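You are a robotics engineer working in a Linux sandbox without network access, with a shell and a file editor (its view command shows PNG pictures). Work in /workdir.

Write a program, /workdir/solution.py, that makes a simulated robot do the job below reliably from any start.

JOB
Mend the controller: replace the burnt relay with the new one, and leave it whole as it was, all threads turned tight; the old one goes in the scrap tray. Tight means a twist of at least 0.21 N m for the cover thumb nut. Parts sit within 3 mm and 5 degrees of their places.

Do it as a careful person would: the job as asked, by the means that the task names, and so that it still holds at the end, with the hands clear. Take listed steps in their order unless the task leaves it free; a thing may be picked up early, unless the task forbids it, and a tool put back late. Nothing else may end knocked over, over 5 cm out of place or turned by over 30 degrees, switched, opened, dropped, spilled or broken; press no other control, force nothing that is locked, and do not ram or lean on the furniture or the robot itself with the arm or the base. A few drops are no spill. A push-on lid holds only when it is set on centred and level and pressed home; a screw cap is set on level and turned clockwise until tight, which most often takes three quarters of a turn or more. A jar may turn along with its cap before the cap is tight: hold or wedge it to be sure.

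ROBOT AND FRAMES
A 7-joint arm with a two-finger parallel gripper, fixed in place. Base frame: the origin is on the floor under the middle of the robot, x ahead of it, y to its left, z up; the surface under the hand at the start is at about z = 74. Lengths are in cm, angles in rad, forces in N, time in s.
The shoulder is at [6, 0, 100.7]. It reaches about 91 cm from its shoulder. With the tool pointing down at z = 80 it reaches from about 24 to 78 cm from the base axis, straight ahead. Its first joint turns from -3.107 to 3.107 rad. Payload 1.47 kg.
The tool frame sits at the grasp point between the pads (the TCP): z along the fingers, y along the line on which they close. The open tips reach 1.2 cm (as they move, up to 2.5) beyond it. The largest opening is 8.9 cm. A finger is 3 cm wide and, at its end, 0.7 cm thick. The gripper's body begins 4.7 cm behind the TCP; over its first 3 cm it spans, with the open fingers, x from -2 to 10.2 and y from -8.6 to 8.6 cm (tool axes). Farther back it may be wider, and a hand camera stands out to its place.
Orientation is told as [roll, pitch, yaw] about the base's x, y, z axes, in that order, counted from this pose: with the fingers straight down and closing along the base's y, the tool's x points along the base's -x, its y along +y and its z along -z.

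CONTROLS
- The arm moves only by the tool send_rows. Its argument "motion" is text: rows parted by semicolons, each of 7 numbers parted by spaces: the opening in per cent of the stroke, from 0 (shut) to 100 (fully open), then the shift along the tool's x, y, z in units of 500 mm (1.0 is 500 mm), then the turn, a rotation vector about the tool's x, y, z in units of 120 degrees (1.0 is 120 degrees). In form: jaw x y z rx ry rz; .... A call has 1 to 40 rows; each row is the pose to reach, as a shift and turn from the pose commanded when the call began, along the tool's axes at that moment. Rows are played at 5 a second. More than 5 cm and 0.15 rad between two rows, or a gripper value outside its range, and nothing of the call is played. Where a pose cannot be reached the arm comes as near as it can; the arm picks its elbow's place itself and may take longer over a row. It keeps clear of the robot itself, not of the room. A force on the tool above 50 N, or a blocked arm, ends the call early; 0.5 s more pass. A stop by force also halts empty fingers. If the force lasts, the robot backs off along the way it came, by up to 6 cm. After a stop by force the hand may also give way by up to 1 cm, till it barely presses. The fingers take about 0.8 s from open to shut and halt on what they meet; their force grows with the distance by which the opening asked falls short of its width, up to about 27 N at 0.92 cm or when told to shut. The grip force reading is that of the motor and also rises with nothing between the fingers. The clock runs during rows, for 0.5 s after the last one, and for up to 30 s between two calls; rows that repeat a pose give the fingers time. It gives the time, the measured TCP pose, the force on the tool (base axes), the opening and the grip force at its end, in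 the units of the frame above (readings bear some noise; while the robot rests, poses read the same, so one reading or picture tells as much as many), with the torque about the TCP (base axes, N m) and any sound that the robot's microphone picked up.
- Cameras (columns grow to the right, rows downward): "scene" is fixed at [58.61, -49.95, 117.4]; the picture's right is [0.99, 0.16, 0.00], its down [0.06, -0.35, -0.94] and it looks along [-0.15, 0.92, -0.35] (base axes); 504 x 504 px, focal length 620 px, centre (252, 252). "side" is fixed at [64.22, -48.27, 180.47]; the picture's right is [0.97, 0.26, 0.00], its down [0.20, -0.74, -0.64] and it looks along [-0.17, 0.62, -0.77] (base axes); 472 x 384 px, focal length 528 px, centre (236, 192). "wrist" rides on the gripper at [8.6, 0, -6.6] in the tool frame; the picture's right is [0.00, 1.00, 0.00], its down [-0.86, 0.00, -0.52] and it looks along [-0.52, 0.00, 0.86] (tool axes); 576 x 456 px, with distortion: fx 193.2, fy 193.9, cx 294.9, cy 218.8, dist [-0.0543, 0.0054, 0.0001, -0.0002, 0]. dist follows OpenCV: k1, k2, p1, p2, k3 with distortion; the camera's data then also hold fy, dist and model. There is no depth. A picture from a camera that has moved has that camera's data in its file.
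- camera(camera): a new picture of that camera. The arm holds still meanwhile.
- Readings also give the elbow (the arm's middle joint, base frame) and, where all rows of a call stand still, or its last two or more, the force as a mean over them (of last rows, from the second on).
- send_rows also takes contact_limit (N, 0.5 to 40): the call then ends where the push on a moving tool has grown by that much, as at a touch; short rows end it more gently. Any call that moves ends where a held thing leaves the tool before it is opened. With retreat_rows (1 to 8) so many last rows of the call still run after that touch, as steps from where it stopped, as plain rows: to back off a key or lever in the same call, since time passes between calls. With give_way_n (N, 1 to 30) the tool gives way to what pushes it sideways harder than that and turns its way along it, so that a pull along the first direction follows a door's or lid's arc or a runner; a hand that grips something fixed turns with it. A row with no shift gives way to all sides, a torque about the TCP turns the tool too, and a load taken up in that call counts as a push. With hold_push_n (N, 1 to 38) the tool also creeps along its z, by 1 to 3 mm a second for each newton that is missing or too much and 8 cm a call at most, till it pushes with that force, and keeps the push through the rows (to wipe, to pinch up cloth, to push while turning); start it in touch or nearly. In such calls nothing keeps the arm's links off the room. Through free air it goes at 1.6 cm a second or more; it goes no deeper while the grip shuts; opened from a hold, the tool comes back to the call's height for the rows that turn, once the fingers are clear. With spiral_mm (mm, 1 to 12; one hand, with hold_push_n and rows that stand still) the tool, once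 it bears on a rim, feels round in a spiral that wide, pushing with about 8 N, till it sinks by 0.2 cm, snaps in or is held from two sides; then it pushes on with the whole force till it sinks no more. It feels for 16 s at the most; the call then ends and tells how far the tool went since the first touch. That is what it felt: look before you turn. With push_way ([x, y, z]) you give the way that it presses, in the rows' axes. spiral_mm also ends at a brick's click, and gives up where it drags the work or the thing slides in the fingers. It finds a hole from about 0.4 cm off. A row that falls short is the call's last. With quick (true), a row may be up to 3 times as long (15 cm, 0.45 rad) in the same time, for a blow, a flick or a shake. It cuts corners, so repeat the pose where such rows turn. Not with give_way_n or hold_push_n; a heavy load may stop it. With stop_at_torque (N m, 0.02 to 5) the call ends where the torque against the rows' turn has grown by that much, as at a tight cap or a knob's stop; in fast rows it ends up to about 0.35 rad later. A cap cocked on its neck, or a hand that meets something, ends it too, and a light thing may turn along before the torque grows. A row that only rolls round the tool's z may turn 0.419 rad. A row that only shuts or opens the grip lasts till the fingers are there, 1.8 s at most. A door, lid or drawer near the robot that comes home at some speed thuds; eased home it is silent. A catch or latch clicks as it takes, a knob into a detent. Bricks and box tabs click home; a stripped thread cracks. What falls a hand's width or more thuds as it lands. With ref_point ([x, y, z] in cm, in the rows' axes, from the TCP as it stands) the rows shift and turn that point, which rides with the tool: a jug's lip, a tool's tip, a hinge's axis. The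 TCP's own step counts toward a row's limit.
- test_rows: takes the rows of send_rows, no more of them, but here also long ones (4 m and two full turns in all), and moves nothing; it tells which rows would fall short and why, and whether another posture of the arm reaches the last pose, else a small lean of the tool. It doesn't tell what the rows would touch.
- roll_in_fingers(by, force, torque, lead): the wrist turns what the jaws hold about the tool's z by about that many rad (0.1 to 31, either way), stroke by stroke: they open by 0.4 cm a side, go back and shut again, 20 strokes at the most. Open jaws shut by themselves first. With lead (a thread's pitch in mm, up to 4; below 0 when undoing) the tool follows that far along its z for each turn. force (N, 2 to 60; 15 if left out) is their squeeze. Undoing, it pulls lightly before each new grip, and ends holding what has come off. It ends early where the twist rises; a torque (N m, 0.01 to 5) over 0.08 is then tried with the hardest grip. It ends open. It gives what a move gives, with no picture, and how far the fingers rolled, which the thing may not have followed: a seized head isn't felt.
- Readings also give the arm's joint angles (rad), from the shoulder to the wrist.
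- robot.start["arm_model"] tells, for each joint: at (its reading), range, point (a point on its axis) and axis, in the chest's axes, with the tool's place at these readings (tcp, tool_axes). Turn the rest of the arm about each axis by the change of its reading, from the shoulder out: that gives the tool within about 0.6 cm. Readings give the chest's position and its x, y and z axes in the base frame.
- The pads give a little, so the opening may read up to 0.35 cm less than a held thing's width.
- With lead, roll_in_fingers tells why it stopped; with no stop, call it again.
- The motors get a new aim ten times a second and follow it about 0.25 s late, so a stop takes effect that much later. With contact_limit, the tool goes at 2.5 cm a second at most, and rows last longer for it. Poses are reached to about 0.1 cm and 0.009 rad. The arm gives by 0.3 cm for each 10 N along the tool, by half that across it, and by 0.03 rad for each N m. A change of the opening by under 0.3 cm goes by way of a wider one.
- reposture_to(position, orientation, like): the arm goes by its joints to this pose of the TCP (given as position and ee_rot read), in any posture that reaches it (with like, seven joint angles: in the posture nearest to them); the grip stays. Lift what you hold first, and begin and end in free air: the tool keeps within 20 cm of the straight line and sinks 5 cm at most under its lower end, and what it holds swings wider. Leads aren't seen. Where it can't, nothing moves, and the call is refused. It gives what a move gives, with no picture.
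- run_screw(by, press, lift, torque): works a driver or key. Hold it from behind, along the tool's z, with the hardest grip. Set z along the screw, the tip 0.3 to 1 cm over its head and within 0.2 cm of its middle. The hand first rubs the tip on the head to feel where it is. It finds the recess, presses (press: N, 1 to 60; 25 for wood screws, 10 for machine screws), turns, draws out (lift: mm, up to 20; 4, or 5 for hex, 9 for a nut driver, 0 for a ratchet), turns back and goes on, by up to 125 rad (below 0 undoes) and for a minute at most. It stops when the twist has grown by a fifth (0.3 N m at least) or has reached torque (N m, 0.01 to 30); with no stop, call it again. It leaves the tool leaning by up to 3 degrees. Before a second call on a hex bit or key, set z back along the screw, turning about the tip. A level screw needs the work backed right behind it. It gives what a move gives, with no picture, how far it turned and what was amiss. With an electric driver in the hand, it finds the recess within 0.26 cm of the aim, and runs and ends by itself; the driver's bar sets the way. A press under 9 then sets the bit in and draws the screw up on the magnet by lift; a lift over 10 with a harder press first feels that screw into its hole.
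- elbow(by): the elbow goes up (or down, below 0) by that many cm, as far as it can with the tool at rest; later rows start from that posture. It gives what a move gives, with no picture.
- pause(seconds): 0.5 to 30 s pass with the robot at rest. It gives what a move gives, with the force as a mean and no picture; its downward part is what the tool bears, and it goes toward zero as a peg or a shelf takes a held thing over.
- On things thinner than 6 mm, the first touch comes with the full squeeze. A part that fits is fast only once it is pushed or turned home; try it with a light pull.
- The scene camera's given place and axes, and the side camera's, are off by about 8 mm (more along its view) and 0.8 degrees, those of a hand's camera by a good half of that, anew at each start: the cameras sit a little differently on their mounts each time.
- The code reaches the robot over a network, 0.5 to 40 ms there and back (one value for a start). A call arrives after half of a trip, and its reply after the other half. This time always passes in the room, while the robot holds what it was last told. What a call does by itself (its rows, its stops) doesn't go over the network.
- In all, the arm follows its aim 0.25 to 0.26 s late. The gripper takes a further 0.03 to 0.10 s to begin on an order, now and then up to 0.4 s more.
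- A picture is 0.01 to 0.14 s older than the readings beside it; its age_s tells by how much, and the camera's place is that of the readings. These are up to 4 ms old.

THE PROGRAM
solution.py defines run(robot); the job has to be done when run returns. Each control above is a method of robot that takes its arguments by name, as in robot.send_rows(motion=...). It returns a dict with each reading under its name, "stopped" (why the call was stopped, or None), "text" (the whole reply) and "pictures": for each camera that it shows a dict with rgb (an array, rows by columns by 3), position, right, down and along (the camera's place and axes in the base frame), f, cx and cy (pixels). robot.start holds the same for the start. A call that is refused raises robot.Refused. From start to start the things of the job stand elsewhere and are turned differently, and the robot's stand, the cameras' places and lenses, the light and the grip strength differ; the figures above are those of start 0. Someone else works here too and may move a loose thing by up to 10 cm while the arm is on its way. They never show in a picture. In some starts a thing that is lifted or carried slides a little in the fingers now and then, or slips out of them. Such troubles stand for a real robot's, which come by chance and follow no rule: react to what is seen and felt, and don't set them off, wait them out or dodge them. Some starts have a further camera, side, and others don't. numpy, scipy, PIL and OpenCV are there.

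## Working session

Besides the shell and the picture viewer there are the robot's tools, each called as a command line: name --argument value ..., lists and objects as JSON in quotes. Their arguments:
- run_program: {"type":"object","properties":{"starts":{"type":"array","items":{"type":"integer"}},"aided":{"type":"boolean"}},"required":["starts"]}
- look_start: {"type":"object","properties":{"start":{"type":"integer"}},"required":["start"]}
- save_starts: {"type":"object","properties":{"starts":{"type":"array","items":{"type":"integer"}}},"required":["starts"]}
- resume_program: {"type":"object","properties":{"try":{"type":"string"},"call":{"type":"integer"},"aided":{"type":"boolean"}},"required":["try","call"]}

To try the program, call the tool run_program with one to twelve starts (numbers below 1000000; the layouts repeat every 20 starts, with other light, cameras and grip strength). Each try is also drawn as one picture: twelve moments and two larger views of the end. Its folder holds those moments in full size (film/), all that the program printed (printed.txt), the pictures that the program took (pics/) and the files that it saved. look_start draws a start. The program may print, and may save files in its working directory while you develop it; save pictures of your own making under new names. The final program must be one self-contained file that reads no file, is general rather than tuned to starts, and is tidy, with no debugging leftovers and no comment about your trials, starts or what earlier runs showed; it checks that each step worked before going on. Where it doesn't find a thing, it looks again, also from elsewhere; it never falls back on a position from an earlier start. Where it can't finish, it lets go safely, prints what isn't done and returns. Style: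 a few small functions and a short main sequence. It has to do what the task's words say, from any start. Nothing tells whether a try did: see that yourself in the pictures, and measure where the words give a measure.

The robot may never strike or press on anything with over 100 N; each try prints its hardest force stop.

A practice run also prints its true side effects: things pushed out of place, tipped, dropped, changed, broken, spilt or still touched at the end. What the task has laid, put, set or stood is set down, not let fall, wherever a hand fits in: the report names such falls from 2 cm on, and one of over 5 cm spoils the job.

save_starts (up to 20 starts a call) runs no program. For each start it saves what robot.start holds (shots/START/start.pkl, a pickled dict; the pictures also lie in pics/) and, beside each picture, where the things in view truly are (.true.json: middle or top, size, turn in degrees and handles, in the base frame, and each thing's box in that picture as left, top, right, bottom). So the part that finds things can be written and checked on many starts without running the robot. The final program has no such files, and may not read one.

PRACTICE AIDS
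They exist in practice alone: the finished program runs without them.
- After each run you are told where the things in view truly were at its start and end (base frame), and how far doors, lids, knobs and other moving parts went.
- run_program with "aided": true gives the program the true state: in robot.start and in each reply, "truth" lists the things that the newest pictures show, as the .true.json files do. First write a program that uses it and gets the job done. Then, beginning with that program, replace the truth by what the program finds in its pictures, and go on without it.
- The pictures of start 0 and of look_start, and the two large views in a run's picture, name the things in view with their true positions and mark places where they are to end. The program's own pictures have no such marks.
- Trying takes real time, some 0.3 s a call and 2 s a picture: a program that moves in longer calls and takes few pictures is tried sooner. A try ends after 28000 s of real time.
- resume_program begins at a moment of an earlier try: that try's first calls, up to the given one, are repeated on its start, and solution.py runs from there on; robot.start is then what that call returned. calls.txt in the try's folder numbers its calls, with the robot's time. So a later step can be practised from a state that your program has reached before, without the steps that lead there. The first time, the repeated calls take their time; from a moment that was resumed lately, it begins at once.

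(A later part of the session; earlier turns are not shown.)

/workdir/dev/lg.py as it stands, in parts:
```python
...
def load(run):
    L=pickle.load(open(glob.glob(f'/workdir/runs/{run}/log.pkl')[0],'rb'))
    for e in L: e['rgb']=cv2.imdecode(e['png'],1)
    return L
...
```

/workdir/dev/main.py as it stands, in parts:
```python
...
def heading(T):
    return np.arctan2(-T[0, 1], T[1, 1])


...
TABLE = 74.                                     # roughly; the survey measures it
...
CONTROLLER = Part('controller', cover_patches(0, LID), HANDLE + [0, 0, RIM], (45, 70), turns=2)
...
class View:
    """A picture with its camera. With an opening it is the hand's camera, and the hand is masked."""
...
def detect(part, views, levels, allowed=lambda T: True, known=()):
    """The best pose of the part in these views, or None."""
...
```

```bash
cd /workdir; sed -n 330,900p dev/main.py
```

```text
        self.note(self.robot.send_rows(motion=self.motion(rows), **guard))
        if 'out of reach' in self.text or (self.stopped and not guard):
            raise Retry(self.stopped or 'it is out of reach')
        return bool(self.stopped)

    def fingers(self, opening):
        self.opening, self.holding = opening, 0
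        self.play(np.zeros((2, 6)))

    def turn_to(self, target):
        """The turn about the vertical that keeps the wrist off its stops, and the wrist's angle after it."""
        swing = wrap(np.arctan2(target[1, 3], target[0, 3]) - np.arctan2(self.tool[1, 3], self.tool[0, 3]))
        wrist = wrap(self.wrist + swing - heading(target) + heading(self.tool))
        return self.wrist + swing - wrist, wrist

    def path(self, target, step):
        turn = self.turn_to(target)[0]
        start, lean = self.tool, numbers(inv(turned(self.tool, pose(rz=turn))) @ target)[3:]
        shift = target[:3, 3] - start[:3, 3]
        count = int(max(norm(shift) / step, (abs(turn) + norm(lean)) / .14)) + 1
        return [pose(*f * shift) @ turned(start, pose(rz=f * turn)) @ pose(0, 0, 0, *f * lean) for f in np.linspace(0, 1, count + 1)]

    def move(self, target, step=3., **guard):
        """Goes straight to the target and comes to rest; tells whether the guard ended the move."""
        path = self.path(target, step)
        for k in range(0, len(path) - 1, 20):
            rows = [numbers(inv(path[k]) @ T) for T in path[k + 1:k + 21]]
            if self.play(rows + rows[-1:] * 2 * (k + 21 >= len(path)), **guard):
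                return True
        return False

    def rise(self, by, step=3., **guard):
        return self.move(pose(z=by) @ self.tool, step, **guard)

    def reaches(self, target):
        rows = [numbers(inv(self.tool) @ target)]
        return abs(self.turn_to(target)[1]) < 2.7 and 'every row is in reach' in self.robot.test_rows(motion=self.motion(rows))['text']

    def settle(self, target, lever=0.):
        """Creeps onto the target till a point that far from the tool is well within a millimetre."""
        for _ in range(6):
            error = numbers(inv(self.tool) @ target)
            if norm(error[:2]) + lever * abs(error[5]) < .06 + .002 * lever and norm(error[3:5]) < .012:
                return
            self.play([.7 * error] * 3)

    def roll(self, by, pitch=0., rate=.41, **guard):
        """Turns about the tool's axis, clockwise from above, following a thread of this pitch."""
        angles = np.linspace(0, by, int(abs(by) / rate) + 2)[1:]
        return self.play([[0, 0, pitch * a / (2 * np.pi), 0, 0, a] for a in angles], **guard)

    def raise_elbow(self):
        self.note(self.robot.elbow(by=20))


# ---------------------------------------------------------------- the bench: where things are, and handling them

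class Bench:
    def __init__(self, robot):
        self.robot, self.arm = robot, Arm(robot)
        self.mount, self.balance = np.eye(4), 1.    # corrections of the hand camera's place and colours
        self.case, self.slot, self.where = None, None, {}
        self.part, self.held, self.blocked = None, None, 0

    def at(self, *place, **turn):
        """A pose told in the frame of the controller's case."""
        return self.case @ pose(*place, **turn)

    def picture(self):
        return self.robot.camera(camera='wrist')['pictures']['wrist']

    def look(self):
        return View(self.picture(), self.arm.width, self.mount, self.balance)

    def look_from(self, x, y, z, facing=-QUARTER):
        """A picture with the camera over this place of the case's frame and the tool at this height."""
        self.travel(self.at(x, y, z, rz=facing) @ DOWN @ pose(-LENS[0, 3]))
        return self.look()

    def travel(self, target):
        """Up, across, and down as far towards the target as is clear of everything on the table."""
        arm = self.arm
        points = hand_points(arm.width)
        if arm.holding:
            points = np.r_[points, moved(self.held, self.part.corners)]
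        safe = self.case[2, 3] + CARRY - min((points @ T[2, :3]).min() for T in (arm.tool, target))
        if arm.tool[2, 3] < safe - .4:
            arm.rise(safe - arm.tool[2, 3], 2)
        arm.move(pose(z=max(0, safe - target[2, 3])) @ target, 2.5 if arm.holding else 4)

    def crowding(self, tool, opening, part):
        """How much the hand would crowd other things in this pose, or have the case in its sight line."""
        hand, eye = moved(tool, hand_points(opening)), moved(inv(self.case) @ tool, LENS[:3, 3])
        blocks = [(self.case, block) for block in WALLS + BACKDROP]
        blocks += [(T, other.corners) for other, T in self.where.items() if other is not part]
        hidden = behind(SHELL, eye, moved(inv(self.case) @ tool, [[0, 0, TIP]]))[0]
        return hidden + sum(max(0, 1.5 - gaps(block, moved(inv(T), hand)).min()) ** 2 for T, block in blocks)

    def choose(self, options, part, skip=0):
        """Of (tool pose, opening, cost) options, the one in reach that leaves the hand the most room."""
        def cost(option):
            turn, wrist = self.arm.turn_to(option[0])
            return self.crowding(*option[:2], part) + option[2] + .03 * abs(turn) + .03 * abs(wrist)
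        usable = list(itertools.islice((o for o in sorted(options, key=cost) if self.arm.reaches(o[0])), skip + 1))
        if not usable:
            raise Retry(f'the {part.name} is out of reach')
        return usable[-1][:2]

    def grip_for(self, part, T, lean=0.):
        """The tool's pose and the width at which to take a part that lies at T; leaning towards its top end."""
        size, up = np.ptp(part.solid, axis=0), abs(T[2, :3]).argmax()
        middle = T @ pose(*part.solid.mean(0))
        z, options = -T[:3, up] * np.sign(T[2, up]), []
        for across, sign in itertools.product({0, 1, 2} - {up}, (1, -1)):
            grip = middle.copy()
            grip[:3, :3] = np.transpose([np.cross(sign * T[:3, across], z), sign * T[:3, across], z])
            grip = grip @ pose(z=min(2.4, size[up] - .17) - size[up] / 2 - TIP)
            if size[across] < 3.6 and not lean:
                spins = [0] if part.turns else [-np.pi / 6, 0, np.pi / 6]
                options += [(grip @ pose(rz=spin), size[across] + 1.6, .5 * (across != 1) * part.turns / 8) for spin in spins]
            elif size[across] < 3.6 and grip[:3, 0] @ T[:3, 2] < 0:
                grip = pose(z=self.case[2, 3] + 3 - grip[2, 3]) @ grip @ pose(-1.8, ry=lean)
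                options.append((grip, size[across] + 1.6, 0))
        grip, opening = self.choose(options, part, self.blocked % 3)
        return grip, opening - 1.6

    def plausible(self, part, T, view):
        """Whether the part could be there and in sight, and not be mistaken for another thing."""
        middle = moved(inv(self.case) @ T, part.solid.mean(0))
        x, y, z = middle
        over_case = gaps(SHELL[:, :2], middle[None, :2])[0] < (12 if part in (COVER, BAR) else 1)
        if not (abs(x) < 55 and -23 < y < (20 if part is TRAY or abs(x) > 32 else 11.5) and -1 < z < (12 if over_case else 4.5)):
            return False
        if not part.turns:
            twins = [self.where[nut] for nut in NUTS.values() if nut is not part]
            return (z > RIM or not over_case) and all(NUT.apart(T, twin) > 2 for twin in twins)
        if over_case and part in (RELAY, BURNT):
            return all(norm([x - slot, y]) > 2.5 for slot in SLOT_XS if slot != self.slot)
        return over_case or not behind(SHELL, moved(inv(self.case), view.pose[:3, 3]), middle[None])[0]

    def spot(self, part, views, known=()):
        """The part's pose in these views: on the table for choice, else in or on the case."""
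        for heights in ([0], [LID] if not part.turns else [1, 4, 7]):
            T = detect(part, views, self.case[2, 3] + np.array(heights), lambda T: self.plausible(part, T, views[-1]), known)
            if T is not None:
                return T

    def inspect(self, part, T):
        """Two pictures of the part from close by: one from its side, then one from over its grip."""
        grip, width = self.grip_for(part, T)
        hover = pose(*grip[:2, 3], max(grip[2, 3] + 6, self.case[2, 3] + CARRY + 2.6), rz=heading(grip)) @ DOWN
        aside = max((hover @ pose(-5, y) for y in (7, -7)), key=lambda S: norm((S - self.at(y=20))[:2, 3]))
        self.arm.opening, views = max(width + 1.6, 5), []
        for place in (aside if self.arm.reaches(aside) else hover @ pose(z=-6), hover):
            self.travel(place)
            views.append(self.look())
        return views

    def find(self, part):
        """Looks for the part where it was last, then from all over the bench, and measures it from close by."""
        before = self.where.get(part)
        sightings = (self.spot(part, [self.look_from(x, y, 21, facing)]) for facing in (-QUARTER, 0) for x, y in LOOKOUTS)
        for T in itertools.chain([before], sightings):
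            for _ in range(3):
                if T is None:
                    break
                views = self.inspect(part, T)
                seen = self.spot(part, views, [T])
                if seen is not None and norm((seen - T)[:2, 3]) < 3:
                    if part is BAR and np.cos(heading(seen) - heading(before)) < 0:
                        seen = seen @ pose(rz=np.pi)
                    self.where[part] = seen
                    return seen
                T = self.spot(part, [self.look()]) if seen is None else seen
        raise Retry(f'the {part.name} is not to be seen')

    def reach_for(self, part, lean=0.):
        """Puts the open fingers round the part; gives its width."""
        arm, T = self.arm, self.find(part)
        grip, width = self.grip_for(part, T, lean)
        arm.opening = width + 1.6
        self.travel(grip)
        arm.settle(pose(z=arm.tool[2, 3] - grip[2, 3]) @ grip)
        if arm.move(grip, .6, contact_limit=4):
            if arm.tool[2, 3] > grip[2, 3] + .5:
                self.blocked += 1
                raise Retry(f'something is in the way of the {part.name}')
            grip = pose(z=arm.tool[2, 3] + .15 - grip[2, 3]) @ grip
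            arm.rise(.15)
        seen, score = refine(part, T, [self.look()], FLAT * [1, 1, 0, 0, 0, .02], .4)
        if score < .6 * part.good or part.apart(seen, T) > .5:
            raise Retry(f'the {part.name} has moved')
        arm.settle(grip, 10 * (part in (COVER, BAR)))
        return width

    def close_on(self, part, width):
        self.arm.fingers(0)
        if abs(self.arm.width - width) > .35:
            raise Retry(f'the fingers missed the {part.name}')
        self.arm.holding, self.part = width, part
        self.held = inv(self.arm.tool) @ self.where[part]
        self.held[1, 3] -= moved(self.held, part.solid.mean(0))[1]

    def take(self, part, lean=0.):
        self.close_on(part, self.reach_for(part, lean))
        if self.arm.rise(2.5, .5, contact_limit=30):
            self.arm.fingers(self.arm.width + 1.6)
            raise Retry(f'the {part.name} is caught')

    def check_hold(self):
        """Looks how the part sits in the fingers, and tells by how much it has slid."""
        part, tool, view = self.part, self.arm.tool, self.look()
        long = part in (COVER, BAR)
        slack = np.array([1, .1, 1, .005, .2, .02])
        slides = [pose(x, 0, z, ry=tilt) for x in (0, -2.5, 2.5)[:1 + 2 * long] for z in (0, .7, 1.4) for tilt in (0, -.25, .25)]
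        kept, score = refine(part, tool @ self.held, [view], slack * [.1, 1, .1, 1, .03, 1], .2, tool)
        if score < .8 or part.apart(kept, tool @ self.held) > .2:
            slid, better = max((refine(part, tool @ slide @ self.held, [view], slack, 1.5 if long else .6, tool) for slide in slides), key=lambda f: f[1])
            kept = slid if better > max(score + .1, part.good) else kept
        slide = part.apart(kept, tool @ self.held)
        if long or slide > .2:
            self.held = inv(tool) @ kept
        return slide

    def carry(self, targets):
        """Brings the held part over the handiest of these poses, and gives that pose."""
        options = [(T @ inv(self.held), self.arm.width + 1.6, 0) for T in targets]
        target = self.choose(options, self.part)[0] @ self.held
        for _ in range(3):
            self.travel(target @ inv(self.held))
            self.where[self.part] = target
            if self.check_hold() < .2:
                break
        return target

    def lower(self, target, lever=0., limit=3):
        """Lowers the held part till it touches; tells how far above the target that is."""
        arm, goal = self.arm, target @ inv(self.held)
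        if not arm.move(pose(z=2.8) @ goal, .6, contact_limit=limit):
            arm.settle(pose(z=2.8) @ goal, lever)
            arm.rise(goal[2, 3] - .6 - arm.tool[2, 3], .3, contact_limit=limit)
        return arm.tool[2, 3] - goal[2, 3]

    def let_go(self):
        """Opens the fingers and lifts them clear."""
        self.arm.fingers(max(self.arm.opening, self.arm.width + 1.4))
        self.arm.rise(3, .6)
        self.travel(self.arm.tool)

    def set_down(self, targets):
        """Sets the held part down by touch, and gives the pose in which it is seen afterwards."""
        part, target = self.part, self.carry(targets)
        self.lower(target)
        self.let_go()
        return self.confirm(part, target)

    def confirm(self, part, target):
        """The pose of a part that should be at the target."""
        seen, score = refine(part, target, [self.look()], LOOSE * [1, 1, .1, .1, .1, 1])
        if score > part.good and part.apart(seen, target) < .4:
            self.where[part] = levelled(part, seen)
            return self.where[part]
        return self.find(part)

    def free_place(self, part):
        """A bare piece of table for the part, as near to its parking place as there is one."""
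        x, y = PARKING[part]
        view = self.look_from(x, min(y + 9, 5), 24)
        size = np.ptp(part.corners, axis=0) / 2 + (1 if part in (COVER, BAR) else 3)
        patch = box(*(np.linspace(-s, s, int(3 * s) + 1) for s in size[:2]), [0])
        taken = [(self.case, SHELL)] + [(T, other.corners) for other, T in self.where.items() if other is not part]
        for shift in sorted(box(range(-16, 17, 2), range(-8, 9, 2), [0]), key=norm):
            place = self.at(*shift + [x, y, 0])
            colours, seen = view.colours(patch, place)
            odd = (np.ptp(colours, axis=1) > .3 * colours.max(1) + 8) | (colours.max(1) > 1.8 * np.median(colours))
            room = min(gaps(block, moved(inv(T) @ place, patch)).min() for T, block in taken)
            if seen.mean() > .8 and odd[seen].mean() < .01 and room > 1:
                return place
        raise Retry(f'there is no room for the {part.name}')

    def measure_case(self):
        """Measures the open case's pose anew."""
        views = [self.look_from(-6, 0, 17, 0), self.look_from(0, 3, 17)]
        self.case, score = refine(CASE, self.case, views, FLAT, 2)
        if score < CASE.good:
            raise Retry('the open case is not to be seen')
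        return views


# ---------------------------------------------------------------- the steps of the job

def survey(bench):
    """Finds the controller, and calibrates the hand's camera on its cover."""
    arm, cameras = bench.arm, bench.robot.start['pictures']
    arm.rise(max(0, TABLE + 31 - arm.tool[2, 3]))
    arm.raise_elbow()

    def pictures():
        yield from (View(bench.robot.camera(camera=name)['pictures'][name]) for name in cameras if name != 'wrist')
        for azimuth in (.8, .2, -.4, 1.4, -1):
            arm.move(pose(rz=azimuth) @ pose(48, 0, TABLE + 33, rz=np.pi) @ DOWN)
            yield bench.look()

    for view in pictures():
        rough = detect(CONTROLLER, [view], [TABLE], lambda T: 25 < norm(T[:2, 3]) < 85 and abs(T[2, 3] - TABLE) < 4)
        if rough is not None:
            bench.case = pose(*rough[:2, 3], TABLE, rz=heading(rough))
            arm.move(bench.at(0, -8, 31, rz=-QUARTER) @ DOWN)
            near = detect(CONTROLLER, [bench.look()], [TABLE], lambda T: abs(T[2, 3] - TABLE) < 4)
            if near is not None:
                return calibrate(bench, pose(*near[:2, 3], TABLE, rz=heading(near)))
    raise Retry('the controller is not to be seen')


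def calibrate(bench, case):
    bench.case, pictures = case, []
    for x, y, z, facing, lean in ((-8, -7, 20, -1, 0), (8, -7, 20, -1, 0), (5, 0, 17, 0, -.25), (4, -4, 24, 0, .2), (2, 0, 16, -2, .45)):
        bench.travel(bench.at(x, y, z, rz=facing * QUARTER) @ DOWN @ pose(ry=lean))
        pictures.append(bench.picture())
    mount = np.eye(4)
    for part, reach in ((replace(CONTROLLER, patches=CONTROLLER.patches[:2]), 2), (CONTROLLER, .2)):
        views = [View(picture, bench.arm.width, mount) for picture in pictures]
        case, score, correction = fit(part, case, views, np.array([1, 1, 1, 0, 0, .05]), reach, lens_slack=np.repeat([.5, .01], 3))
        mount = mount @ correction
    if score < CONTROLLER.good:
        raise Retry('the pictures of the controller disagree')
    colours, seen = views[3].colours(box(np.arange(-22, 22, .5), np.arange(-16, -11, .5), [0]), case)
    grey = np.median(colours[seen], 0)
    bench.case, bench.mount, bench.balance = case, mount, grey.mean() / grey
    bench.where = {nut: bench.at(side * STUD_X, 0, LID) for side, nut in NUTS.items()}
    bench.where.update({COVER: bench.at(z=RIM), BAR: bench.at(z=BAR_Z)})


def on_stud(bench, nut):
    return any(NUT.apart(bench.where[nut], bench.at(x, 0, LID)) < 1.3 for x in (STUD_X, -STUD_X))


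def regrip(bench, by):
    """Lets go of a nut on its thread, turns the hand back and grips again."""
    bench.arm.fingers(3.7)
    bench.arm.roll(by)
    bench.arm.fingers(0)


def comes_off(arm):
    """Pulls lightly at the nut in the fingers; if its thread holds, the hand goes back."""
    height = arm.tool[2, 3]
    if arm.rise(.8, .2, contact_limit=4):
        arm.rise(height - arm.tool[2, 3])
        return False
    return True


def take_nut(bench, nut):
    """Takes a nut, and unscrews it if it is on a stud."""
    arm, width = bench.arm, bench.reach_for(nut)
    if not on_stud(bench, nut):
        return bench.close_on(nut, width)
    axis = bench.where[nut][:3, 3]
    arm.roll(2.5 - arm.wrist)
    arm.settle(pose(*(axis - arm.tool[:3, 3])[:2]) @ arm.tool)
    bench.close_on(nut, width)
    arm.roll(-.2, .1, rate=.1)
    for stroke in range(16):
        arm.roll(-2.5 - arm.wrist, .1)
        if stroke >= 4 and comes_off(arm):
            arm.holding = width
            return
        regrip(bench, 2.5 - arm.wrist)
    raise Retry(f'the {nut.name} does not come off')


def park(bench, part):
    """Takes a part off the controller and lays it on the table."""
    place = bench.free_place(part)
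    if part.turns:
        bench.take(part)
        seen = bench.set_down([place])
    else:
        take_nut(bench, part)
        seen = bench.set_down([place @ pose(rz=k * np.pi / 4) for k in range(8)])
    if moved(inv(bench.case) @ seen, part.corners)[:, 2].max() > 4:
        raise Retry(f'the {part.name} does not lie on the table')


def scrap(bench):
    """Pulls the relay that is not blue, and sets it down in the scrap tray."""
    if bench.slot is None:
        view = bench.measure_case()[0]
        tops = [view.colours(box([x - .8, x, x + .8], [-1, 0, 1], [RELAY_Z + 5]), bench.case)[0].mean(0) for x in SLOT_XS]
        bench.slot = SLOT_XS[np.argmin([(top[2] - top[0]) / top.sum() for top in tops])]
        bench.where[BURNT] = bench.at(bench.slot, 0, RELAY_Z)
    tray = bench.find(TRAY)
    bench.take(BURNT)
    rest = pose(*-bench.where[BURNT][:3, 3]) @ levelled(BURNT, bench.where[BURNT])
    rest = pose(*-moved(rest, BODY.mean(0))[:2], .4 - moved(rest, RELAY.corners)[:, 2].min()) @ rest
    for _ in range(4):
        target = bench.carry([pose(*tray[:3, 3], rz=k * np.pi / 4) @ rest for k in range(8)])
        seen, score = refine(TRAY, tray, [bench.look()], FLAT, 1.5)
        if score > .7 * TRAY.good and norm((seen - tray)[:2, 3]) < 1:
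            break
        tray = bench.find(TRAY)
    bench.lower(target)
    bench.let_go()
    middle = moved(inv(bench.find(TRAY)) @ bench.confirm(BURNT, target), BODY.mean(0))
    if gaps(TUB * [.8, .8, 1.3], middle[None])[0] > 0:
        raise Retry('the burnt relay is not in the tray')


def stand_up(bench):
    """Gives a relay that does not stand on its pins a quarter turn towards that."""
    lying, place = bench.where[RELAY], bench.free_place(RELAY)

    def placings(rest):
        rest = pose(*-moved(rest, BODY.mean(0))[:2], -moved(rest, RELAY.corners)[:, 2].min()) @ rest
        return [place @ pose(rz=k * np.pi / 4) @ rest for k in range(8)]

    raise Retry('not yet')


def seat(bench, targets, push):
    """Lowers the held part into its place, feeling for the way in if it lands too high."""
    arm = bench.arm
    for _ in range(3):
        target = bench.carry(targets)
        goal = target @ inv(bench.held)
        if bench.lower(target, 10 * (bench.part is not RELAY), 4) > .3:
            arm.play(np.zeros((3, 6)), hold_push_n=push, spiral_mm=4)
        if arm.tool[2, 3] < goal[2, 3] + .45 or 'snap' in arm.text:
            bench.let_go()
            return target
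        arm.rise(3, .5)
    raise Retry(f'the {bench.part.name} does not go in')


def plug_in(bench):
    """Plugs the new relay into the empty socket and presses it home with the fingertips."""
    arm = bench.arm
    bench.measure_case()
    if bench.find(RELAY)[2, 2] < .8:
        stand_up(bench)
    bench.take(RELAY)
    seat(bench, [bench.at(bench.slot, 0, RELAY_Z, rz=turn) for turn in (0, np.pi)], 20)
    arm.fingers(0)
    home = pose(*bench.at(bench.slot, 0, RELAY_Z + 5 + TIP)[:3, 3], rz=heading(arm.tool)) @ DOWN
    arm.move(pose(z=2) @ home)
    arm.rise(-3, .2, contact_limit=16)
    height = arm.tool[2, 3] - home[2, 3]
    arm.rise(5)
    if abs(height) > .4:
        raise Retry('the new relay is not home')


def put_back(bench, part, height):
    """Puts the bar or the cover back over the studs."""
    if bench.where[part][2, 3] < bench.case[2, 3] + 2:
        bench.measure_case()
    bench.take(part)
    target = seat(bench, [bench.at(z=height)], 8)
    if part.apart(bench.confirm(part, target), target) > .45:
        raise Retry(f'the {part.name} does not sit in its place')


def screw_on(bench, side):
    """Screws a nut onto its stud and turns it tight."""
    arm, nut = bench.arm, NUTS[side]
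    arm.raise_elbow()
    stud, score = refine(STUD, bench.at(side * STUD_X, 0, STUD_TOP), [bench.look_from(side * STUD_X, 0, 14)], FLAT, .3)
    if score < STUD.good:
        stud = bench.where[COVER] @ pose(side * STUD_X, 0, STUD_TOP - RIM)
    take_nut(bench, nut)
    width, seated = arm.holding, stud[2, 3] - STUD_TOP + LID
    for attempt in range(4):
        bench.carry([stud @ pose(rz=k * np.pi / 4) for k in range(8)])
        if NUT.apart(bench.held, pose(z=TIP + .17) @ DOWN) > .4:
            bench.set_down([bench.at(side * 6.5, 0, LID, rz=k * np.pi / 4) for k in range(8)])
            raise Retry(f'the {nut.name} has slid in the fingers')
        arm.roll(-2.5 - arm.wrist)
        bench.lower(pose(*(stud - arm.tool @ bench.held)[:3, 3]) @ arm.tool @ bench.held)
        if attempt:
            arm.play(np.zeros((3, 6)), hold_push_n=4, spiral_mm=3)
        arm.rise(-.1)
        arm.roll(2.5 - arm.wrist, .1, stop_at_torque=.12)
        if not comes_off(arm):
            break
    else:
        raise Retry(f'the {nut.name} does not take the thread')
    for _ in range(14):
        regrip(bench, -2.5 - arm.wrist)
        if arm.roll(2.5 - arm.wrist, .1, stop_at_torque=.12):
            break
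    arm.note(bench.robot.roll_in_fingers(by=6, lead=1, torque=.3))
    tight, height = 'twist' in arm.stopped + arm.text, (arm.tool @ bench.held)[2, 3] - seated
    bench.let_go()
    if not tight or height > .45 or bench.confirm(nut, pose(*stud[:2, 3], seated))[2, 3] > seated + .35:
        raise Retry(f'the {nut.name} is not tight on the cover')


def recover(bench):
    """Sets down whatever is still held, and brings the empty hand up."""
    arm = bench.arm
    if arm.holding and bench.part in PARKING:
        rest = levelled(bench.part, arm.tool @ bench.held)
        bench.set_down([pose(*(bench.at(*PARKING[bench.part]) - rest)[:3, 3]) @ rest])
    elif bench.case is not None:
        if arm.holding:
            arm.rise(-14, .5, contact_limit=3)
        if bench.part is not None:
            bench.where[bench.part] = bench.where[bench.part]
        bench.let_go()


def attempt(bench, step, *args):
    """Runs a step till it works, six times at the most."""
    bench.blocked = 0
    for _ in range(6):
        try:
            step(bench, *args)
            return True
        except (Retry, bench.robot.Refused) as trouble:
            print(f'{step.__name__}: {trouble}')
        for _ in range(2):
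            try:
                recover(bench)
                break
            except (Retry, bench.robot.Refused) as trouble:
                print(f'{step.__name__}: {trouble}')
    return False


STEPS = [('find the controller', survey),
         ('take off the right nut', park, NUTS[1]),
         ('take off the left nut', park, NUTS[-1]),
         ('take off the cover', park, COVER),
         ('take out the keeper bar', park, BAR),
         ('put the burnt relay in the scrap tray', scrap),
         ('plug in the new relay', plug_in),
         ('put the keeper bar back', put_back, BAR, BAR_Z),
         ('put the cover back', put_back, COVER, RIM),
         ('screw on the right nut', screw_on, 1),
         ('screw on the left nut', screw_on, -1)]


def run(robot):
    bench = Bench(robot)
    for k, (_, *step) in enumerate(STEPS):
        if not attempt(bench, *step):
            print('Not done:', '; '.join(name for name, *_ in STEPS[k:]))
            return
    bench.arm.rise(10)
    print('The controller is mended.')
```

```bash
cd /workdir; cat dev/lg.py; cat dev/t4.py; cat dev/lib2.py; cat dev/e6.py; cat shots/0/pics/*scene*.true.json | head -60
```

```text
import pickle,cv2,numpy as np,glob
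def load(run):
    L=pickle.load(open(glob.glob(f'/workdir/runs/{run}/log.pkl')[0],'rb'))
    for e in L: e['rgb']=cv2.imdecode(e['png'],1)
    return L
def sheet(ims,cols,scale=1,out='/tmp/m.png',labels=None):
    o=[]
    for k,i in enumerate(ims):
        if i.ndim==2: i=np.dstack([i]*3)
        i=cv2.resize(np.ascontiguousarray(np.clip(i,0,255).astype(np.uint8)[:,:,::-1]),None,fx=scale,fy=scale,interpolation=cv2.INTER_CUBIC if scale>1 else cv2.INTER_AREA)
        if labels: cv2.putText(i,str(labels[k]),(3,14),0,.5,(0,255,0),1)
        o.append(i)
    h=max(i.shape[0] for i in o);w=max(i.shape[1] for i in o)
    o=[np.pad(i,((0,h-i.shape[0]),(0,w-i.shape[1]),(0,0))) for i in o]
    while len(o)%cols:o.append(o[0]*0)
    cv2.imwrite(out,np.vstack([np.hstack(o[k:k+cols]) for k in range(0,len(o),cols)]))
from t2 import *
M=pickle.load(open('mounts.pkl','rb'))
def balance(v,T):
    pts=box(np.arange(-22,22,.5),np.arange(-13,-9,.5),[0]); uv=v.pixels(pts,T); ok=v.sample(v.clear,uv[None])[0]>0
    c=np.median(v.sample(v.rgb,uv[None])[0][ok],0); return c.mean()/c
JOBS={'nut':(NUT,'cover thumb nut',.7,['nut_parked','nut2_hover','nut2_near','spare_wide','cover_hover'],[74]),
'nutc':(NUT,'cover thumb nut',.7,['survey','nut_hover','nut_on'],[81.7]),
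'cover':(COVER,'controller cover',1.35,['cover_parked','cover2_hover','cover2_near','cover2_grip','cover_put'],[74]),
'bar':(BAR,'keeper bar',.4,['bar_parked','bar2_hover','bar2_near','bar2_grip','cover2_hover'],[74]),
'relay':(RELAY,'relay',2.5,['spare_wide','spare_hover','spare_near','spare_grip'],[74]),
'tray':(TRAY,'scrap tray',0,['survey','tray','burnt_parked','nut_held'],[74]),
'burnt':(BURNT,'burnt relay',2.5,['burnt_parked','spare_wide'],[74.4]),
'closed':(CLOSED,'kiln controller',4.2,['survey'],[74])}
if __name__=='__main__':
  for job in sys.argv[1:]:
    part,name,h,tags,levels=JOBS[job]; res={}; bad=[]; lab=[]
    for s in M:
        L=load(f'009_start{s}'); mount,C=M[s]; bal=balance(View(L[0],L[0]['w'],mount),C); dz=C[2,3]-74
        for i,e in enumerate(L):
            if e['tag'] not in tags: continue
            ts=[t for t in e['truth'] if t['name']==name and (abs(t['foot_top_z'][0]-levels[0])<1 if 'foot_top_z' in t else True)]
            v=View(e,e['w'],mount,bal); t0=time.time()
            ok=lambda T:(lambda p:-48<p[0]<47 and -21<p[1]<11.5 and (levels[0]>80)==(abs(p[0])<13 and abs(p[1])<8))((inv(C)@T)[:3,3]) or job=='closed'
            F=detect(part,v,[l+dz for l in levels],ok); dt=time.time()-t0
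            cs=[np.array(t.get('centre',t.get('top'))) for t in ts]
            err=lambda T:min([norm((moved(T,[0,0,h])-c)[:2]) for c in cs]+[99])
            good=[(T,sc) for T,sc in F if err(T)<.6]; fal=[(T,sc) for T,sc in F if err(T)>=.6]
            g=good[0][1] if good else 0; f=fal[0][1] if fal else 0; ye=0
            if good and part is not NUT:
                T=good[0][0]; ye=(np.degrees(np.arctan2(T[1,0],T[0,0]))-ts[0]['yaw']+90)%180-90
                if abs(np.degrees(np.arccos(np.clip(T[2,2],-1,1)))-ts[0].get('tilt',0))>10: ye=999
            res.setdefault(e['tag'],[]).append((g,f,err(good[0][0]) if good else 0,abs(ye),dt,len(F)))
            if ts and (g<part.good or abs(ye)>5) or f>min(part.good,g or 1):
                bad.append(draw(v,part,F[0][0],sc=1) if F else v.rgb); lab.append(f"{s} {i} {e['tag']} g{g:.2f} f{f:.2f} y{ye:.0f}")
    for k,r in res.items():
        r=np.array(r); print(job,k,len(r),'good',np.percentile(r[:,0],[0,10,50]).round(2),'false',np.percentile(r[:,1],[50,100]).round(2),'err',np.percentile(r[:,2],[50,100]).round(2),'yaw',r[:,3].max().round(1),'t',r[:,4].max().round(1),r[:,5].max())
    print(lab)
    if bad: sheet(bad[:12],4,.8,out=f'/tmp/{job}.png',labels=lab)
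import numpy as np, cv2, pickle, time
from scipy.spatial.transform import Rotation as Rot
np.set_printoptions(precision=2, suppress=True, linewidth=150)
DOWN = np.diag([-1., 1., -1.]); UP = np.array([0, 0, 1.])
def Rz(a): return Rot.from_euler('z', a).as_matrix()
def Ry(a): return Rot.from_euler('y', a).as_matrix()
def wrap(a): return (a + np.pi) % (2 * np.pi) - np.pi
FR = dict(c=np.zeros(3), yaw=0.)
P = lambda u, v, z: FR['c'] + Rz(FR['yaw']) @ np.array([u, v, 0.]) + [0, 0, z]
Y = lambda d, pitch=0: Rz(FR['yaw'] + np.radians(d)) @ DOWN @ Ry(np.radians(pitch))
def loc(p): return Rz(FR['yaw']).T @ (np.array(p) - FR['c'])
def frame(rd):
    t = [t for t in rd['truth'] if t['name'] in ('kiln controller', 'controller cover')][-1]
    FR['c'] = np.array(t['centre']) * [1, 1, 0]; FR['yaw'] = np.radians(t['yaw'])
SKIP = ('t','position','ee_rot','ft_force','moment','gripper_width','finger_force','joint angles','elbow','chest position','chest axes',"joints allow a turn about the tool's z of")
class Stop(Exception): pass
class Arm:
    def __init__(s, robot):
        s.r = robot; s.known = {}; s.take(robot.start); s.jaw = s.last['gripper_width']; s.log = []; s.sync()
    def sync(s): s.cp, s.cR = s.p.copy(), s.R.copy()
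    def truth(s, rd):
        s.T = rd.get('truth', [])
    def take(s, rd):
        s.last = rd; s.truth(rd)
        s.p = np.array(rd['position'], float)
        s.R = Rot.from_euler('xyz', rd['ee_rot']).as_matrix() @ DOWN
        s.q7 = rd['joint angles'][6]; s.w = rd['gripper_width']
        return rd
    @property
    def yaw(s): return np.arctan2(-s.cR[0, 1], s.cR[1, 1])
    def show(s, tag=''):
        d = s.last
        near = [f"{t['name'][:12]}{s.R.T @ (t['centre'] - s.p)}y{t['yaw'] - np.degrees(s.yaw):.0f}t{t['tilt']}" for t in s.T if 'centre' in t and np.linalg.norm(t['centre'] - s.p) < 3.3]
        print(f"[{tag}] t={d['t']} p={loc(d['position'])} e={loc(s.p) - loc(s.cp)} er={Rot.from_matrix(s.cR.T @ s.R).as_rotvec() * 100} F={d['ft_force']} M={d['moment']} w={d['gripper_width']} q={np.round(d['joint angles'],2)[[2,6]]}", near, [l[:70] for l in d['text'].split('\n') if l.split(':')[0] not in SKIP])
    def rows(s, rows, tag='', **kw):
        txt = '; '.join(' '.join(f'{x:.6f}' for x in [np.clip(j / 8.9 * 100, 0, 100), *(np.array(d) / 50), *(np.array(w) / np.radians(120))]) for j, d, w in rows)
        s.jaw = rows[-1][0]
        s.take(s.r.send_rows(motion=txt, **kw)); st = s.last['stopped'] or ''
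        d, w = s.cR @ rows[-1][1], rows[-1][2]
        if "row's line" in st and np.linalg.norm(w) < 1e-3 and d @ d > 0: s.cp = s.cp + d * ((s.p - s.cp) @ d) / (d @ d)
        elif st or 'hold_push_n' in kw or 'out of reach' in s.last['text']: s.sync()
        else: s.cp, s.cR = s.cp + d, s.cR @ Rot.from_rotvec(w).as_matrix()
        s.show(tag)
        if 'out of reach' in s.last['text']: raise RuntimeError(s.last['text'])
        if 'left the tool' in st: raise Stop(st)
        return st
    def go(s, p=None, R=None, jaw=None, step=4., hold=0, tag='', **kw):
        jaw = s.jaw if jaw is None else jaw
        d = np.zeros(3) if p is None else s.cR.T @ (np.array(p) - s.cp)
        w = np.zeros(3) if R is None else Rot.from_matrix(s.cR.T @ R).as_rotvec()
        n = min(40 - hold, max(1, int(np.ceil(max(np.linalg.norm(d) / step, np.linalg.norm(w) / .145)))))
        st = s.rows([(jaw, d * f, w * f) for f in [(i + 1) / n for i in range(n)] + [1] * hold], tag, **kw)
        if st and not kw: raise RuntimeError(st)
        return st
    def roll(s, dyaw, tag='roll', dz=0, rate=.41, **kw):
        n = max(1, int(np.ceil(abs(dyaw) / rate)))
        return s.rows([(s.jaw, np.array([0, 0, -dz * (i + 1) / n]), np.array([0, 0, -dyaw * (i + 1) / n])) for i in range(n)], tag, **kw)
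    def spin(s, R, p=None, **kw):
        dl = min((wrap(np.arctan2(-R[0, 1], R[1, 1]) - s.yaw) + 2 * np.pi * k for k in (-1, 0, 1)), key=lambda x: abs(s.q7 - x))
        if abs(dl) > .6: s.roll(dl)
        s.go(p, R, **kw)
    def call(s, name, **kw):
        s.take(getattr(s.r, name)(**kw)); s.show(name)
        if name != 'pause': s.sync()
        return s.last
    def pic(s, tag, cam='wrist'):
        rd = s.r.camera(camera=cam); s.truth(rd); c = dict(rd['pictures'][cam])
        c['png'] = cv2.imencode('.png', np.ascontiguousarray(c.pop('rgb')))[1]
        s.log.append(dict(c, tag=tag, cam=cam, p=s.p, R=s.R, w=s.w, truth=s.T, t=s.last['t']))
        print('PIC', len(s.log) - 1, tag)
    def find(s, name, near):
        c = [t for t in s.T if t['name'] == name and 'centre' in t]
        if not c: raise RuntimeError('no ' + name)
        t = min(c, key=lambda t: np.linalg.norm(t['centre'] - near))
        print('   T', name, loc(t['centre']), t['yaw'], t['tilt'], 'MOVED' if np.linalg.norm((t['centre'] - near)[:2]) > .6 else '')
        return np.array(t['centre']), np.radians(t['yaw']), t['tilt']
    def save(s): pickle.dump(s.log, open('log.pkl', 'wb'))
Z = np.zeros(3)
def regrip(a, dyaw):
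    n = int(np.ceil(abs(dyaw) / .41))
    a.rows([(3.7, Z, Z)] + [(3.7, Z, -UP * dyaw * (i + 1) / n) for i in range(n)] + [(3.7, Z, -UP * dyaw), (0, Z, -UP * dyaw)], 'regrip')
def put(a, p, jaw, tag):
    a.go(p + [0, 0, 1.2]); a.go(p - [0, 0, .6], step=.3, contact_limit=3, tag='put'); a.pic(tag + '_put'); a.go(jaw=jaw); a.go(a.cp * [1, 1, 0] + [0, 0, 89]); a.pic(tag + '_parked')
def unscrew(a, side, park):
    a.spin(Y(-180 if side < 0 else -180), P(10.8 * side, 0, 89), jaw=4.2); a.pic('nut_hover')
    c, _, _ = a.find('cover thumb nut', P(10.8 * side, 0, 82.4))
    a.roll(a.q7 - 2.5)
    a.go(c + [0, 0, 3.5]); a.go(c + [0, 0, 1.95], step=.5, contact_limit=5); a.go(jaw=0, hold=1)
    a.roll(.2, rate=.1)
    for k in range(10):
        a.roll(4.8 if k == 0 else 5., dz=5 / 62.83)
        if k >= 6:
            z = a.cp.copy()
            if not a.go(z + [0, 0, .8], step=.2, contact_limit=4, tag='pull'): break
            a.go(z)
        regrip(a, -5.)
    a.go(a.cp + [0, 0, 1]); a.spin(Y(-90)); a.pic('nut_held')
    a.go(park * [1, 1, 0] + [0, 0, a.cp[2]]); put(a, park, 4.4, 'nut')
def pick(a, name, near, dz, jaw, tag, yawoff=0):
    a.spin(Y(0), near * [1, 1, 0] + [0, 0, 90], jaw=jaw); a.pic(tag + '_hover')
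    c, yaw, tilt = a.find(name, near)
    yaw = FR['yaw'] + wrap(2 * (yaw - FR['yaw'])) / 2
    a.spin(Rz(yaw) @ DOWN, c + [0, 0, dz + 4]); a.pic(tag + '_near')
    c, _, _ = a.find(name, c)
    a.go(c + [0, 0, dz], step=.5, contact_limit=6); a.go(jaw=0, hold=1); a.pic(tag + '_grip')
def seat(a, p, top, tag, off):
    p = p + Rz(FR['yaw']) @ np.r_[off, 0]
    a.spin(Y(0), p + [0, 0, top + 1.5]); a.pic(tag + '_over')
    a.go(p + [0, 0, top + .4]); a.go(p - [0, 0, .3], step=.2, contact_limit=4, tag='seat'); a.pic(tag + '_touch')
    if a.p[2] > p[2] + .3:
        a.go(hold=2, hold_push_n=8 if tag != 'relay' else 20, spiral_mm=4, tag='spiral'); a.pic(tag + '_spiral')
def run(robot):
    a = Arm(robot); frame(robot.start); t0 = time.time()
    try: job(a)
    except Stop as e:
        print('DROPPED', e); a.go(a.cp + [0, 0, 6], jaw=6); a.pic('drop'); a.pic('drop', 'scene')
        for t in a.T: print(t['name'], loc(t.get('centre', t.get('top'))), t['yaw'], t.get('tilt'))
        a.spin(Y(-90), a.cp + [0, 0, 3]); a.pic('drop')
    finally: a.save(); print('wall', time.time() - t0)
def job(a):
    rng = np.random.default_rng(int(abs(a.p[0]) * 100)); ang = rng.uniform(0, 6.3); off = rng.choice([0, .1, .2, .3]) * np.array([np.cos(ang), np.sin(ang)]); print('OFF', off)
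    a.go(a.cp * [1, 1, 0] + [0, 0, max(104, a.cp[2])])
    a.spin(Y(0), P(4, -4, 100)); a.pic('survey')
    a.go(P(5, 0, 91), Y(0, -15)); a.pic('survey')
    a.go(R=Y(0)); a.spin(Y(-90), P(0, -7, 92)); a.pic('survey')
    a.spin(Y(-180, 25), P(2, 0, 90)); a.pic('survey'); a.go(R=Y(-180))
    parks = [P(-8, -13.5, 76.62), P(-15, -13.5, 76.62)]
    unscrew(a, 1, parks[0]); unscrew(a, -1, parks[1])
    pick(a, 'controller cover', P(0, 0, 82.7), 1.7, 4, 'cover')
    a.go(P(0, 0, 86), step=.6); a.pic('cover_held'); a.go(P(-29, 0, 86.5)); put(a, P(-29, 0, 77), 4, 'cover')
    pick(a, 'keeper bar', P(0, 0, 80.7), 2.2, 3.8, 'bar')
    a.go(P(0, 0, 86), step=.6); a.pic('bar_held'); a.go(P(-32, -13, 86)); put(a, P(-32, -13, 76.6), 3.8, 'bar')
    a.go(P(2, 0, 90), jaw=5); a.pic('open')
    slot = loc(a.find('burnt relay', P(0, 0, 78))[0])[0].round(1); print('SLOT', slot)
    pick(a, 'burnt relay', P(slot, 0, 77.8), 2.5, 5, 'burnt')
    a.go(a.cp + [0, 0, 2], step=.3, tag='pull'); a.go(a.cp * [1, 1, 0] + [0, 0, 88.5]); a.pic('burnt_held')
    a.go(P(23, 5, 88.5)); a.pic('tray')
    c, _, _ = a.find('scrap tray', P(25, 6, 75.5))
    a.go(c * [1, 1, 0] + [0, 0, 88.5]); put(a, c * [1, 1, 0] + [0, 0, 79.4], 5, 'burnt')
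    a.spin(Y(-90), P(22, -10, 98), jaw=5.5); a.pic('spare_wide')
    c = min((np.array(t['centre']) for t in a.T if t['name'] == 'relay'), key=lambda c: c[2])
    c, yaw, tilt = a.find('relay', c)
    az = np.arctan2(c[1], c[0] - 6); yaw = az + np.pi + wrap(2 * (yaw - az)) / 2
    for d in (np.pi / 2 * np.sign(wrap(az + np.pi - yaw)), 0):
        a.spin(Rz(yaw + d) @ DOWN, c * [1, 1, 0] + [0, 0, 88]); a.pic('spare_hover')
    c, _, _ = a.find('relay', c)
    a.go(c + [0, 0, 7]); a.pic('spare_near')
    c, _, _ = a.find('relay', c)
    if tilt > 20: return
    a.go(c + [0, 0, 2.5], step=.5, contact_limit=6); a.go(jaw=0, hold=1); a.pic('spare_grip')
    a.go(a.cp * [1, 1, 0] + [0, 0, 88.5]); a.pic('spare_held'); a.spin(Y(0)); a.go(P(slot, 0, 88.5)); a.pic('spare_above')
    seat(a, P(slot, 0, 80.3), 2., 'relay', off)
    for k in range(2): a.go(a.cp - [0, 0, .3], step=.15, hold=2, tag='press')
    a.go(a.p); a.go(jaw=5); a.go(P(slot, 0, 89)); a.pic('relay_in'); a.find('relay', P(slot, 0, 77.8))
    pick(a, 'keeper bar', P(-32, -13, 74.4), 2.2, 3.8, 'bar2')
    a.go(a.cp * [1, 1, 0] + [0, 0, 86]); a.pic('bar2_held'); a.go(P(0, 0, 86))
    seat(a, P(0, 0, 82.9), 2.1, 'bar', off); a.go(jaw=3.8); a.go(P(0, 0, 89)); a.pic('bar_in'); a.find('keeper bar', P(0, 0, 80.7))
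    pick(a, 'controller cover', P(-29, 0, 75.3), 1.7, 4, 'cover2')
    a.go(a.cp * [1, 1, 0] + [0, 0, 86.5]); a.pic('cover2_held'); a.go(P(0, 0, 86.5))
    seat(a, P(0, 0, 84.4), 1., 'cover', off); a.go(jaw=4); a.go(P(0, 0, 89)); a.pic('cover_in'); a.find('controller cover', P(0, 0, 82.7))
    for side, park in zip((1, -1), parks):
        a.spin(Y(-90), park * [1, 1, 0] + [0, 0, 88], jaw=4.4); a.pic('nut2_hover')
        c, _, _ = a.find('cover thumb nut', park)
        a.go(c + [0, 0, 6]); a.pic('nut2_near'); c, _, _ = a.find('cover thumb nut', c)
        a.go(c + [0, 0, 1.95], step=.5, contact_limit=5); a.go(jaw=0, hold=1)
        a.go(a.cp * [1, 1, 0] + [0, 0, 87]); a.pic('nut2_held'); a.go(P(10.8 * side, 0, 87)); a.pic('nut2_over')
        k, _, _ = a.find('controller cover', P(0, 0, 82.7))
        p = P(10.8 * side, 0, 0) + (k - FR['c']) * [1, 1, 0] + Rz(FR['yaw']) @ np.r_[off, 0]
        a.roll(a.q7 + 2.5); a.go(p + [0, 0, 85.6]); a.go(p + [0, 0, 84.5], step=.2, contact_limit=3, tag='touch')
        a.go(a.cp - [0, 0, .1])
        for k in range(10):
            st = a.roll(-5., dz=-5 / 62.83, stop_at_torque=.12)
            if k == 0:
                z = a.cp.copy(); held = a.go(z + [0, 0, .6], step=.2, contact_limit=4, tag='pull'); a.pic('nut2_first')
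                if not held: print('NOT ENGAGED'); return
                a.go(z)
            if st: break
            regrip(a, 5.)
        a.call('roll_in_fingers', by=3, lead=1., torque=.3); a.jaw = 4.2
        a.go(a.cp * [1, 1, 0] + [0, 0, 89]); a.pic('nut_on'); a.find('cover thumb nut', P(10.8 * side, 0, 82.4))
{"time_s": 0.0, "things": [{"name": "controller cover", "centre": [44.3, 38.9, 82.7], "size": [26.0, 16.0, 2.7], "yaw": -45.0, "tilt": 0, "foot_top_z": [81.4, 84.1], "box": [164, 237, 344, 313]}, {"name": "relay", "centre": [68.5, 7.8, 76.5], "size": [2.8, 3.4, 5.0], "yaw": 57.0, "tilt": 0, "foot_top_z": [74.0, 79.0], "box": [406, 402, 450, 461]}, {"name": "cover thumb nut", "centre": [36.6, 46.5, 82.4], "size": [2.8, 2.8, 1.4], "yaw": -45.0, "tilt": 0, "foot_top_z": [81.7, 83.1], "box": [203, 239, 220, 252]}, {"name": "cover thumb nut", "centre": [51.9, 31.3, 82.4], "size": [2.8, 2.8, 1.4], "yaw": -45.0, "tilt": 0, "foot_top_z": [81.7, 83.1], "box": [284, 278, 303, 295]}, {"name": "scrap tray", "top": [66.2, 25.5, 74.4], "size": [10.8, 8.8], "yaw": -45.0}, {"name": "kiln controller", "centre": [44.3, 38.9, 78.2], "size": [26.0, 16.0, 8.4], "yaw": -45.0, "tilt": 0, "foot_top_z": [74.0, 82.4], "box": [164, 258, 345, 360]}]}
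```

View /workdir/start0/pics/000_scene.png

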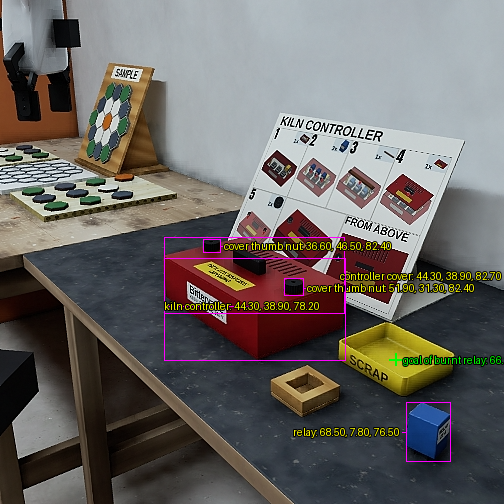

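```bash
cd /workdir/dev; cat t2.py; cat > u1.py <<'EOF'
import pickle,time,json,glob,sys
import numpy as np
from main import *
np.set_printoptions(precision=2,suppress=True)
for s in range(20):
    st=pickle.load(open(f'/workdir/shots/{s}/start.pkl','rb'))
    tr=[t for f in glob.glob(f'/workdir/shots/{s}/pics/*.true.json') for t in json.load(open(f))['things'] if t['name']=='kiln controller'][0]
    out=[]
    for name,p in st['pictures'].items():
        if name=='wrist': continue
        t0=time.time()
        T=detect(CONTROLLER,[View(p)],[TABLE],lambda T: 25 < norm(T[:2, 3]) < 85 and abs(T[2, 3] - TABLE) < 4)
        out.append((name,None if T is None else ((T[:3,3]-tr['centre']+[0,0,4.2]).round(1).tolist(),round(np.degrees(heading(T))-tr['yaw'],1)),round(time.time()-t0,1)))
    print(s,tr['centre'],tr['yaw'],st['position'],out)
EOF
export OMP_NUM_THREADS=1; python3 u1.py
```

```text
from v1 import *
from lg import *
import time,sys
np.set_printoptions(precision=3,suppress=True,linewidth=170)
def tr(e,name,near=None):
    c=[t for t in e['truth'] if t['name']==name]
    if not c: return None
    return c[0] if near is None else min(c,key=lambda t:norm(np.array(t['centre'])-near))
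def draw(v,shape,T,im=None,sc=2):
    if im is None:
        im=v.rgb.copy(); im[v.clear==0]=im[v.clear==0]*.7+[0,50,50]
        im=cv2.resize(im,None,fx=sc,fy=sc,interpolation=cv2.INTER_CUBIC)
    if shape is not None:
        for u in v.outline(shape,T)[1]: cv2.circle(im,tuple(int(x) for x in ((u+.5)*sc-.5)*8),8,(0,255,0),-1,cv2.LINE_8,3)
    return im
if __name__=='__main__':
  M={}
  for s in [0,2,3,4,5,7,8,9,11,13,16,18]:
    L=load(f'009_start{s}'); t=tr(L[0],'controller cover')
    T0=pose(*t['centre'][:2],74,0,0,np.radians(t['yaw']))
    V=[View(e,e['w']) for e in L[:4]]
    t0=time.time()
    lab=Part("",CLOSED.patches[:2],CLOSED.solid)
    T,sc,p=fit(lab,T0,V,[1,1,.3,0,0,.05],1.5,camera_slack=[.5,.5,.5,.01,.01,.01])
    mount=pose(*p[6:]); V=[View(e,e['w'],mount) for e in L[:4]]
    T,sc,p=fit(CLOSED,T,V,[1,1,1,0,0,.05],.2,camera_slack=[.5,.5,.5,.01,.01,.01],rounds=3)
    mount=mount@pose(*p[6:]); M[s]=(mount,T)
    print(s,numbers(inv(T0)@T),round(sc,2),numbers(mount),round(time.time()-t0,2))
    if s==7: sheet([draw(View(e,e['w'],mount),CLOSED,T,sc=1) for e in [L[k] for k in(0,1,2,3,4,14)]],3)
  pickle.dump(M,open('mounts.pkl','wb'))
0 [44.3, 38.9, 78.2] -45.0 [15.58, 34.85, 106.35] [('scene', ([-0.6, 1.2, -1.2], np.float64(0.8)), 1.7), ('side', ([-0.2, -0.6, 1.1], np.float64(-0.7)), 1.1)]
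1 [40.7, 35.4, 78.2] -45.0 [11.72, 40.0, 101.69] [('scene', ([0.3, 0.4, 0.0], np.float64(-0.1)), 0.8), ('side', ([-1.2, -1.5, 0.7], np.float64(0.0)), 0.8)]
2 [37.2, 38.9, 78.2] -45.0 [23.75, 28.7, 102.79] [('scene', ([-0.3, 1.4, -0.6], np.float64(0.4)), 1.2), ('side', ([0.0, 0.4, 0.2], np.float64(-0.3)), 1.0)]
3 [37.2, 38.9, 78.2] -45.0 [37.53, 29.84, 110.29] [('scene', ([1.5, 0.3, 0.7], np.float64(0.3)), 0.5), ('side', ([-0.8, 0.9, 0.4], np.float64(0.9)), 0.7)]Traceback (most recent call last):
  File "/workdir/dev/u1.py", line 7, in <module>
    tr=[t for f in glob.glob(f'/workdir/shots/{s}/pics/*.true.json') for t in json.load(open(f))['things'] if t['name']=='kiln controller'][0]
       ~~~~~~~~~~~~~~~~~~~~~~~~~~~~~~~~~~~~~~~~~~~~~~~~~~~~~~~~~~~~~~~~~~~~~~~~~~~~~~~~~~~~~~~~~~~~~~~~~~~~~~~~~~~~~~~~~~~~~~~~~~~~~~~~~~~~^^^
IndexError: list index out of range
```

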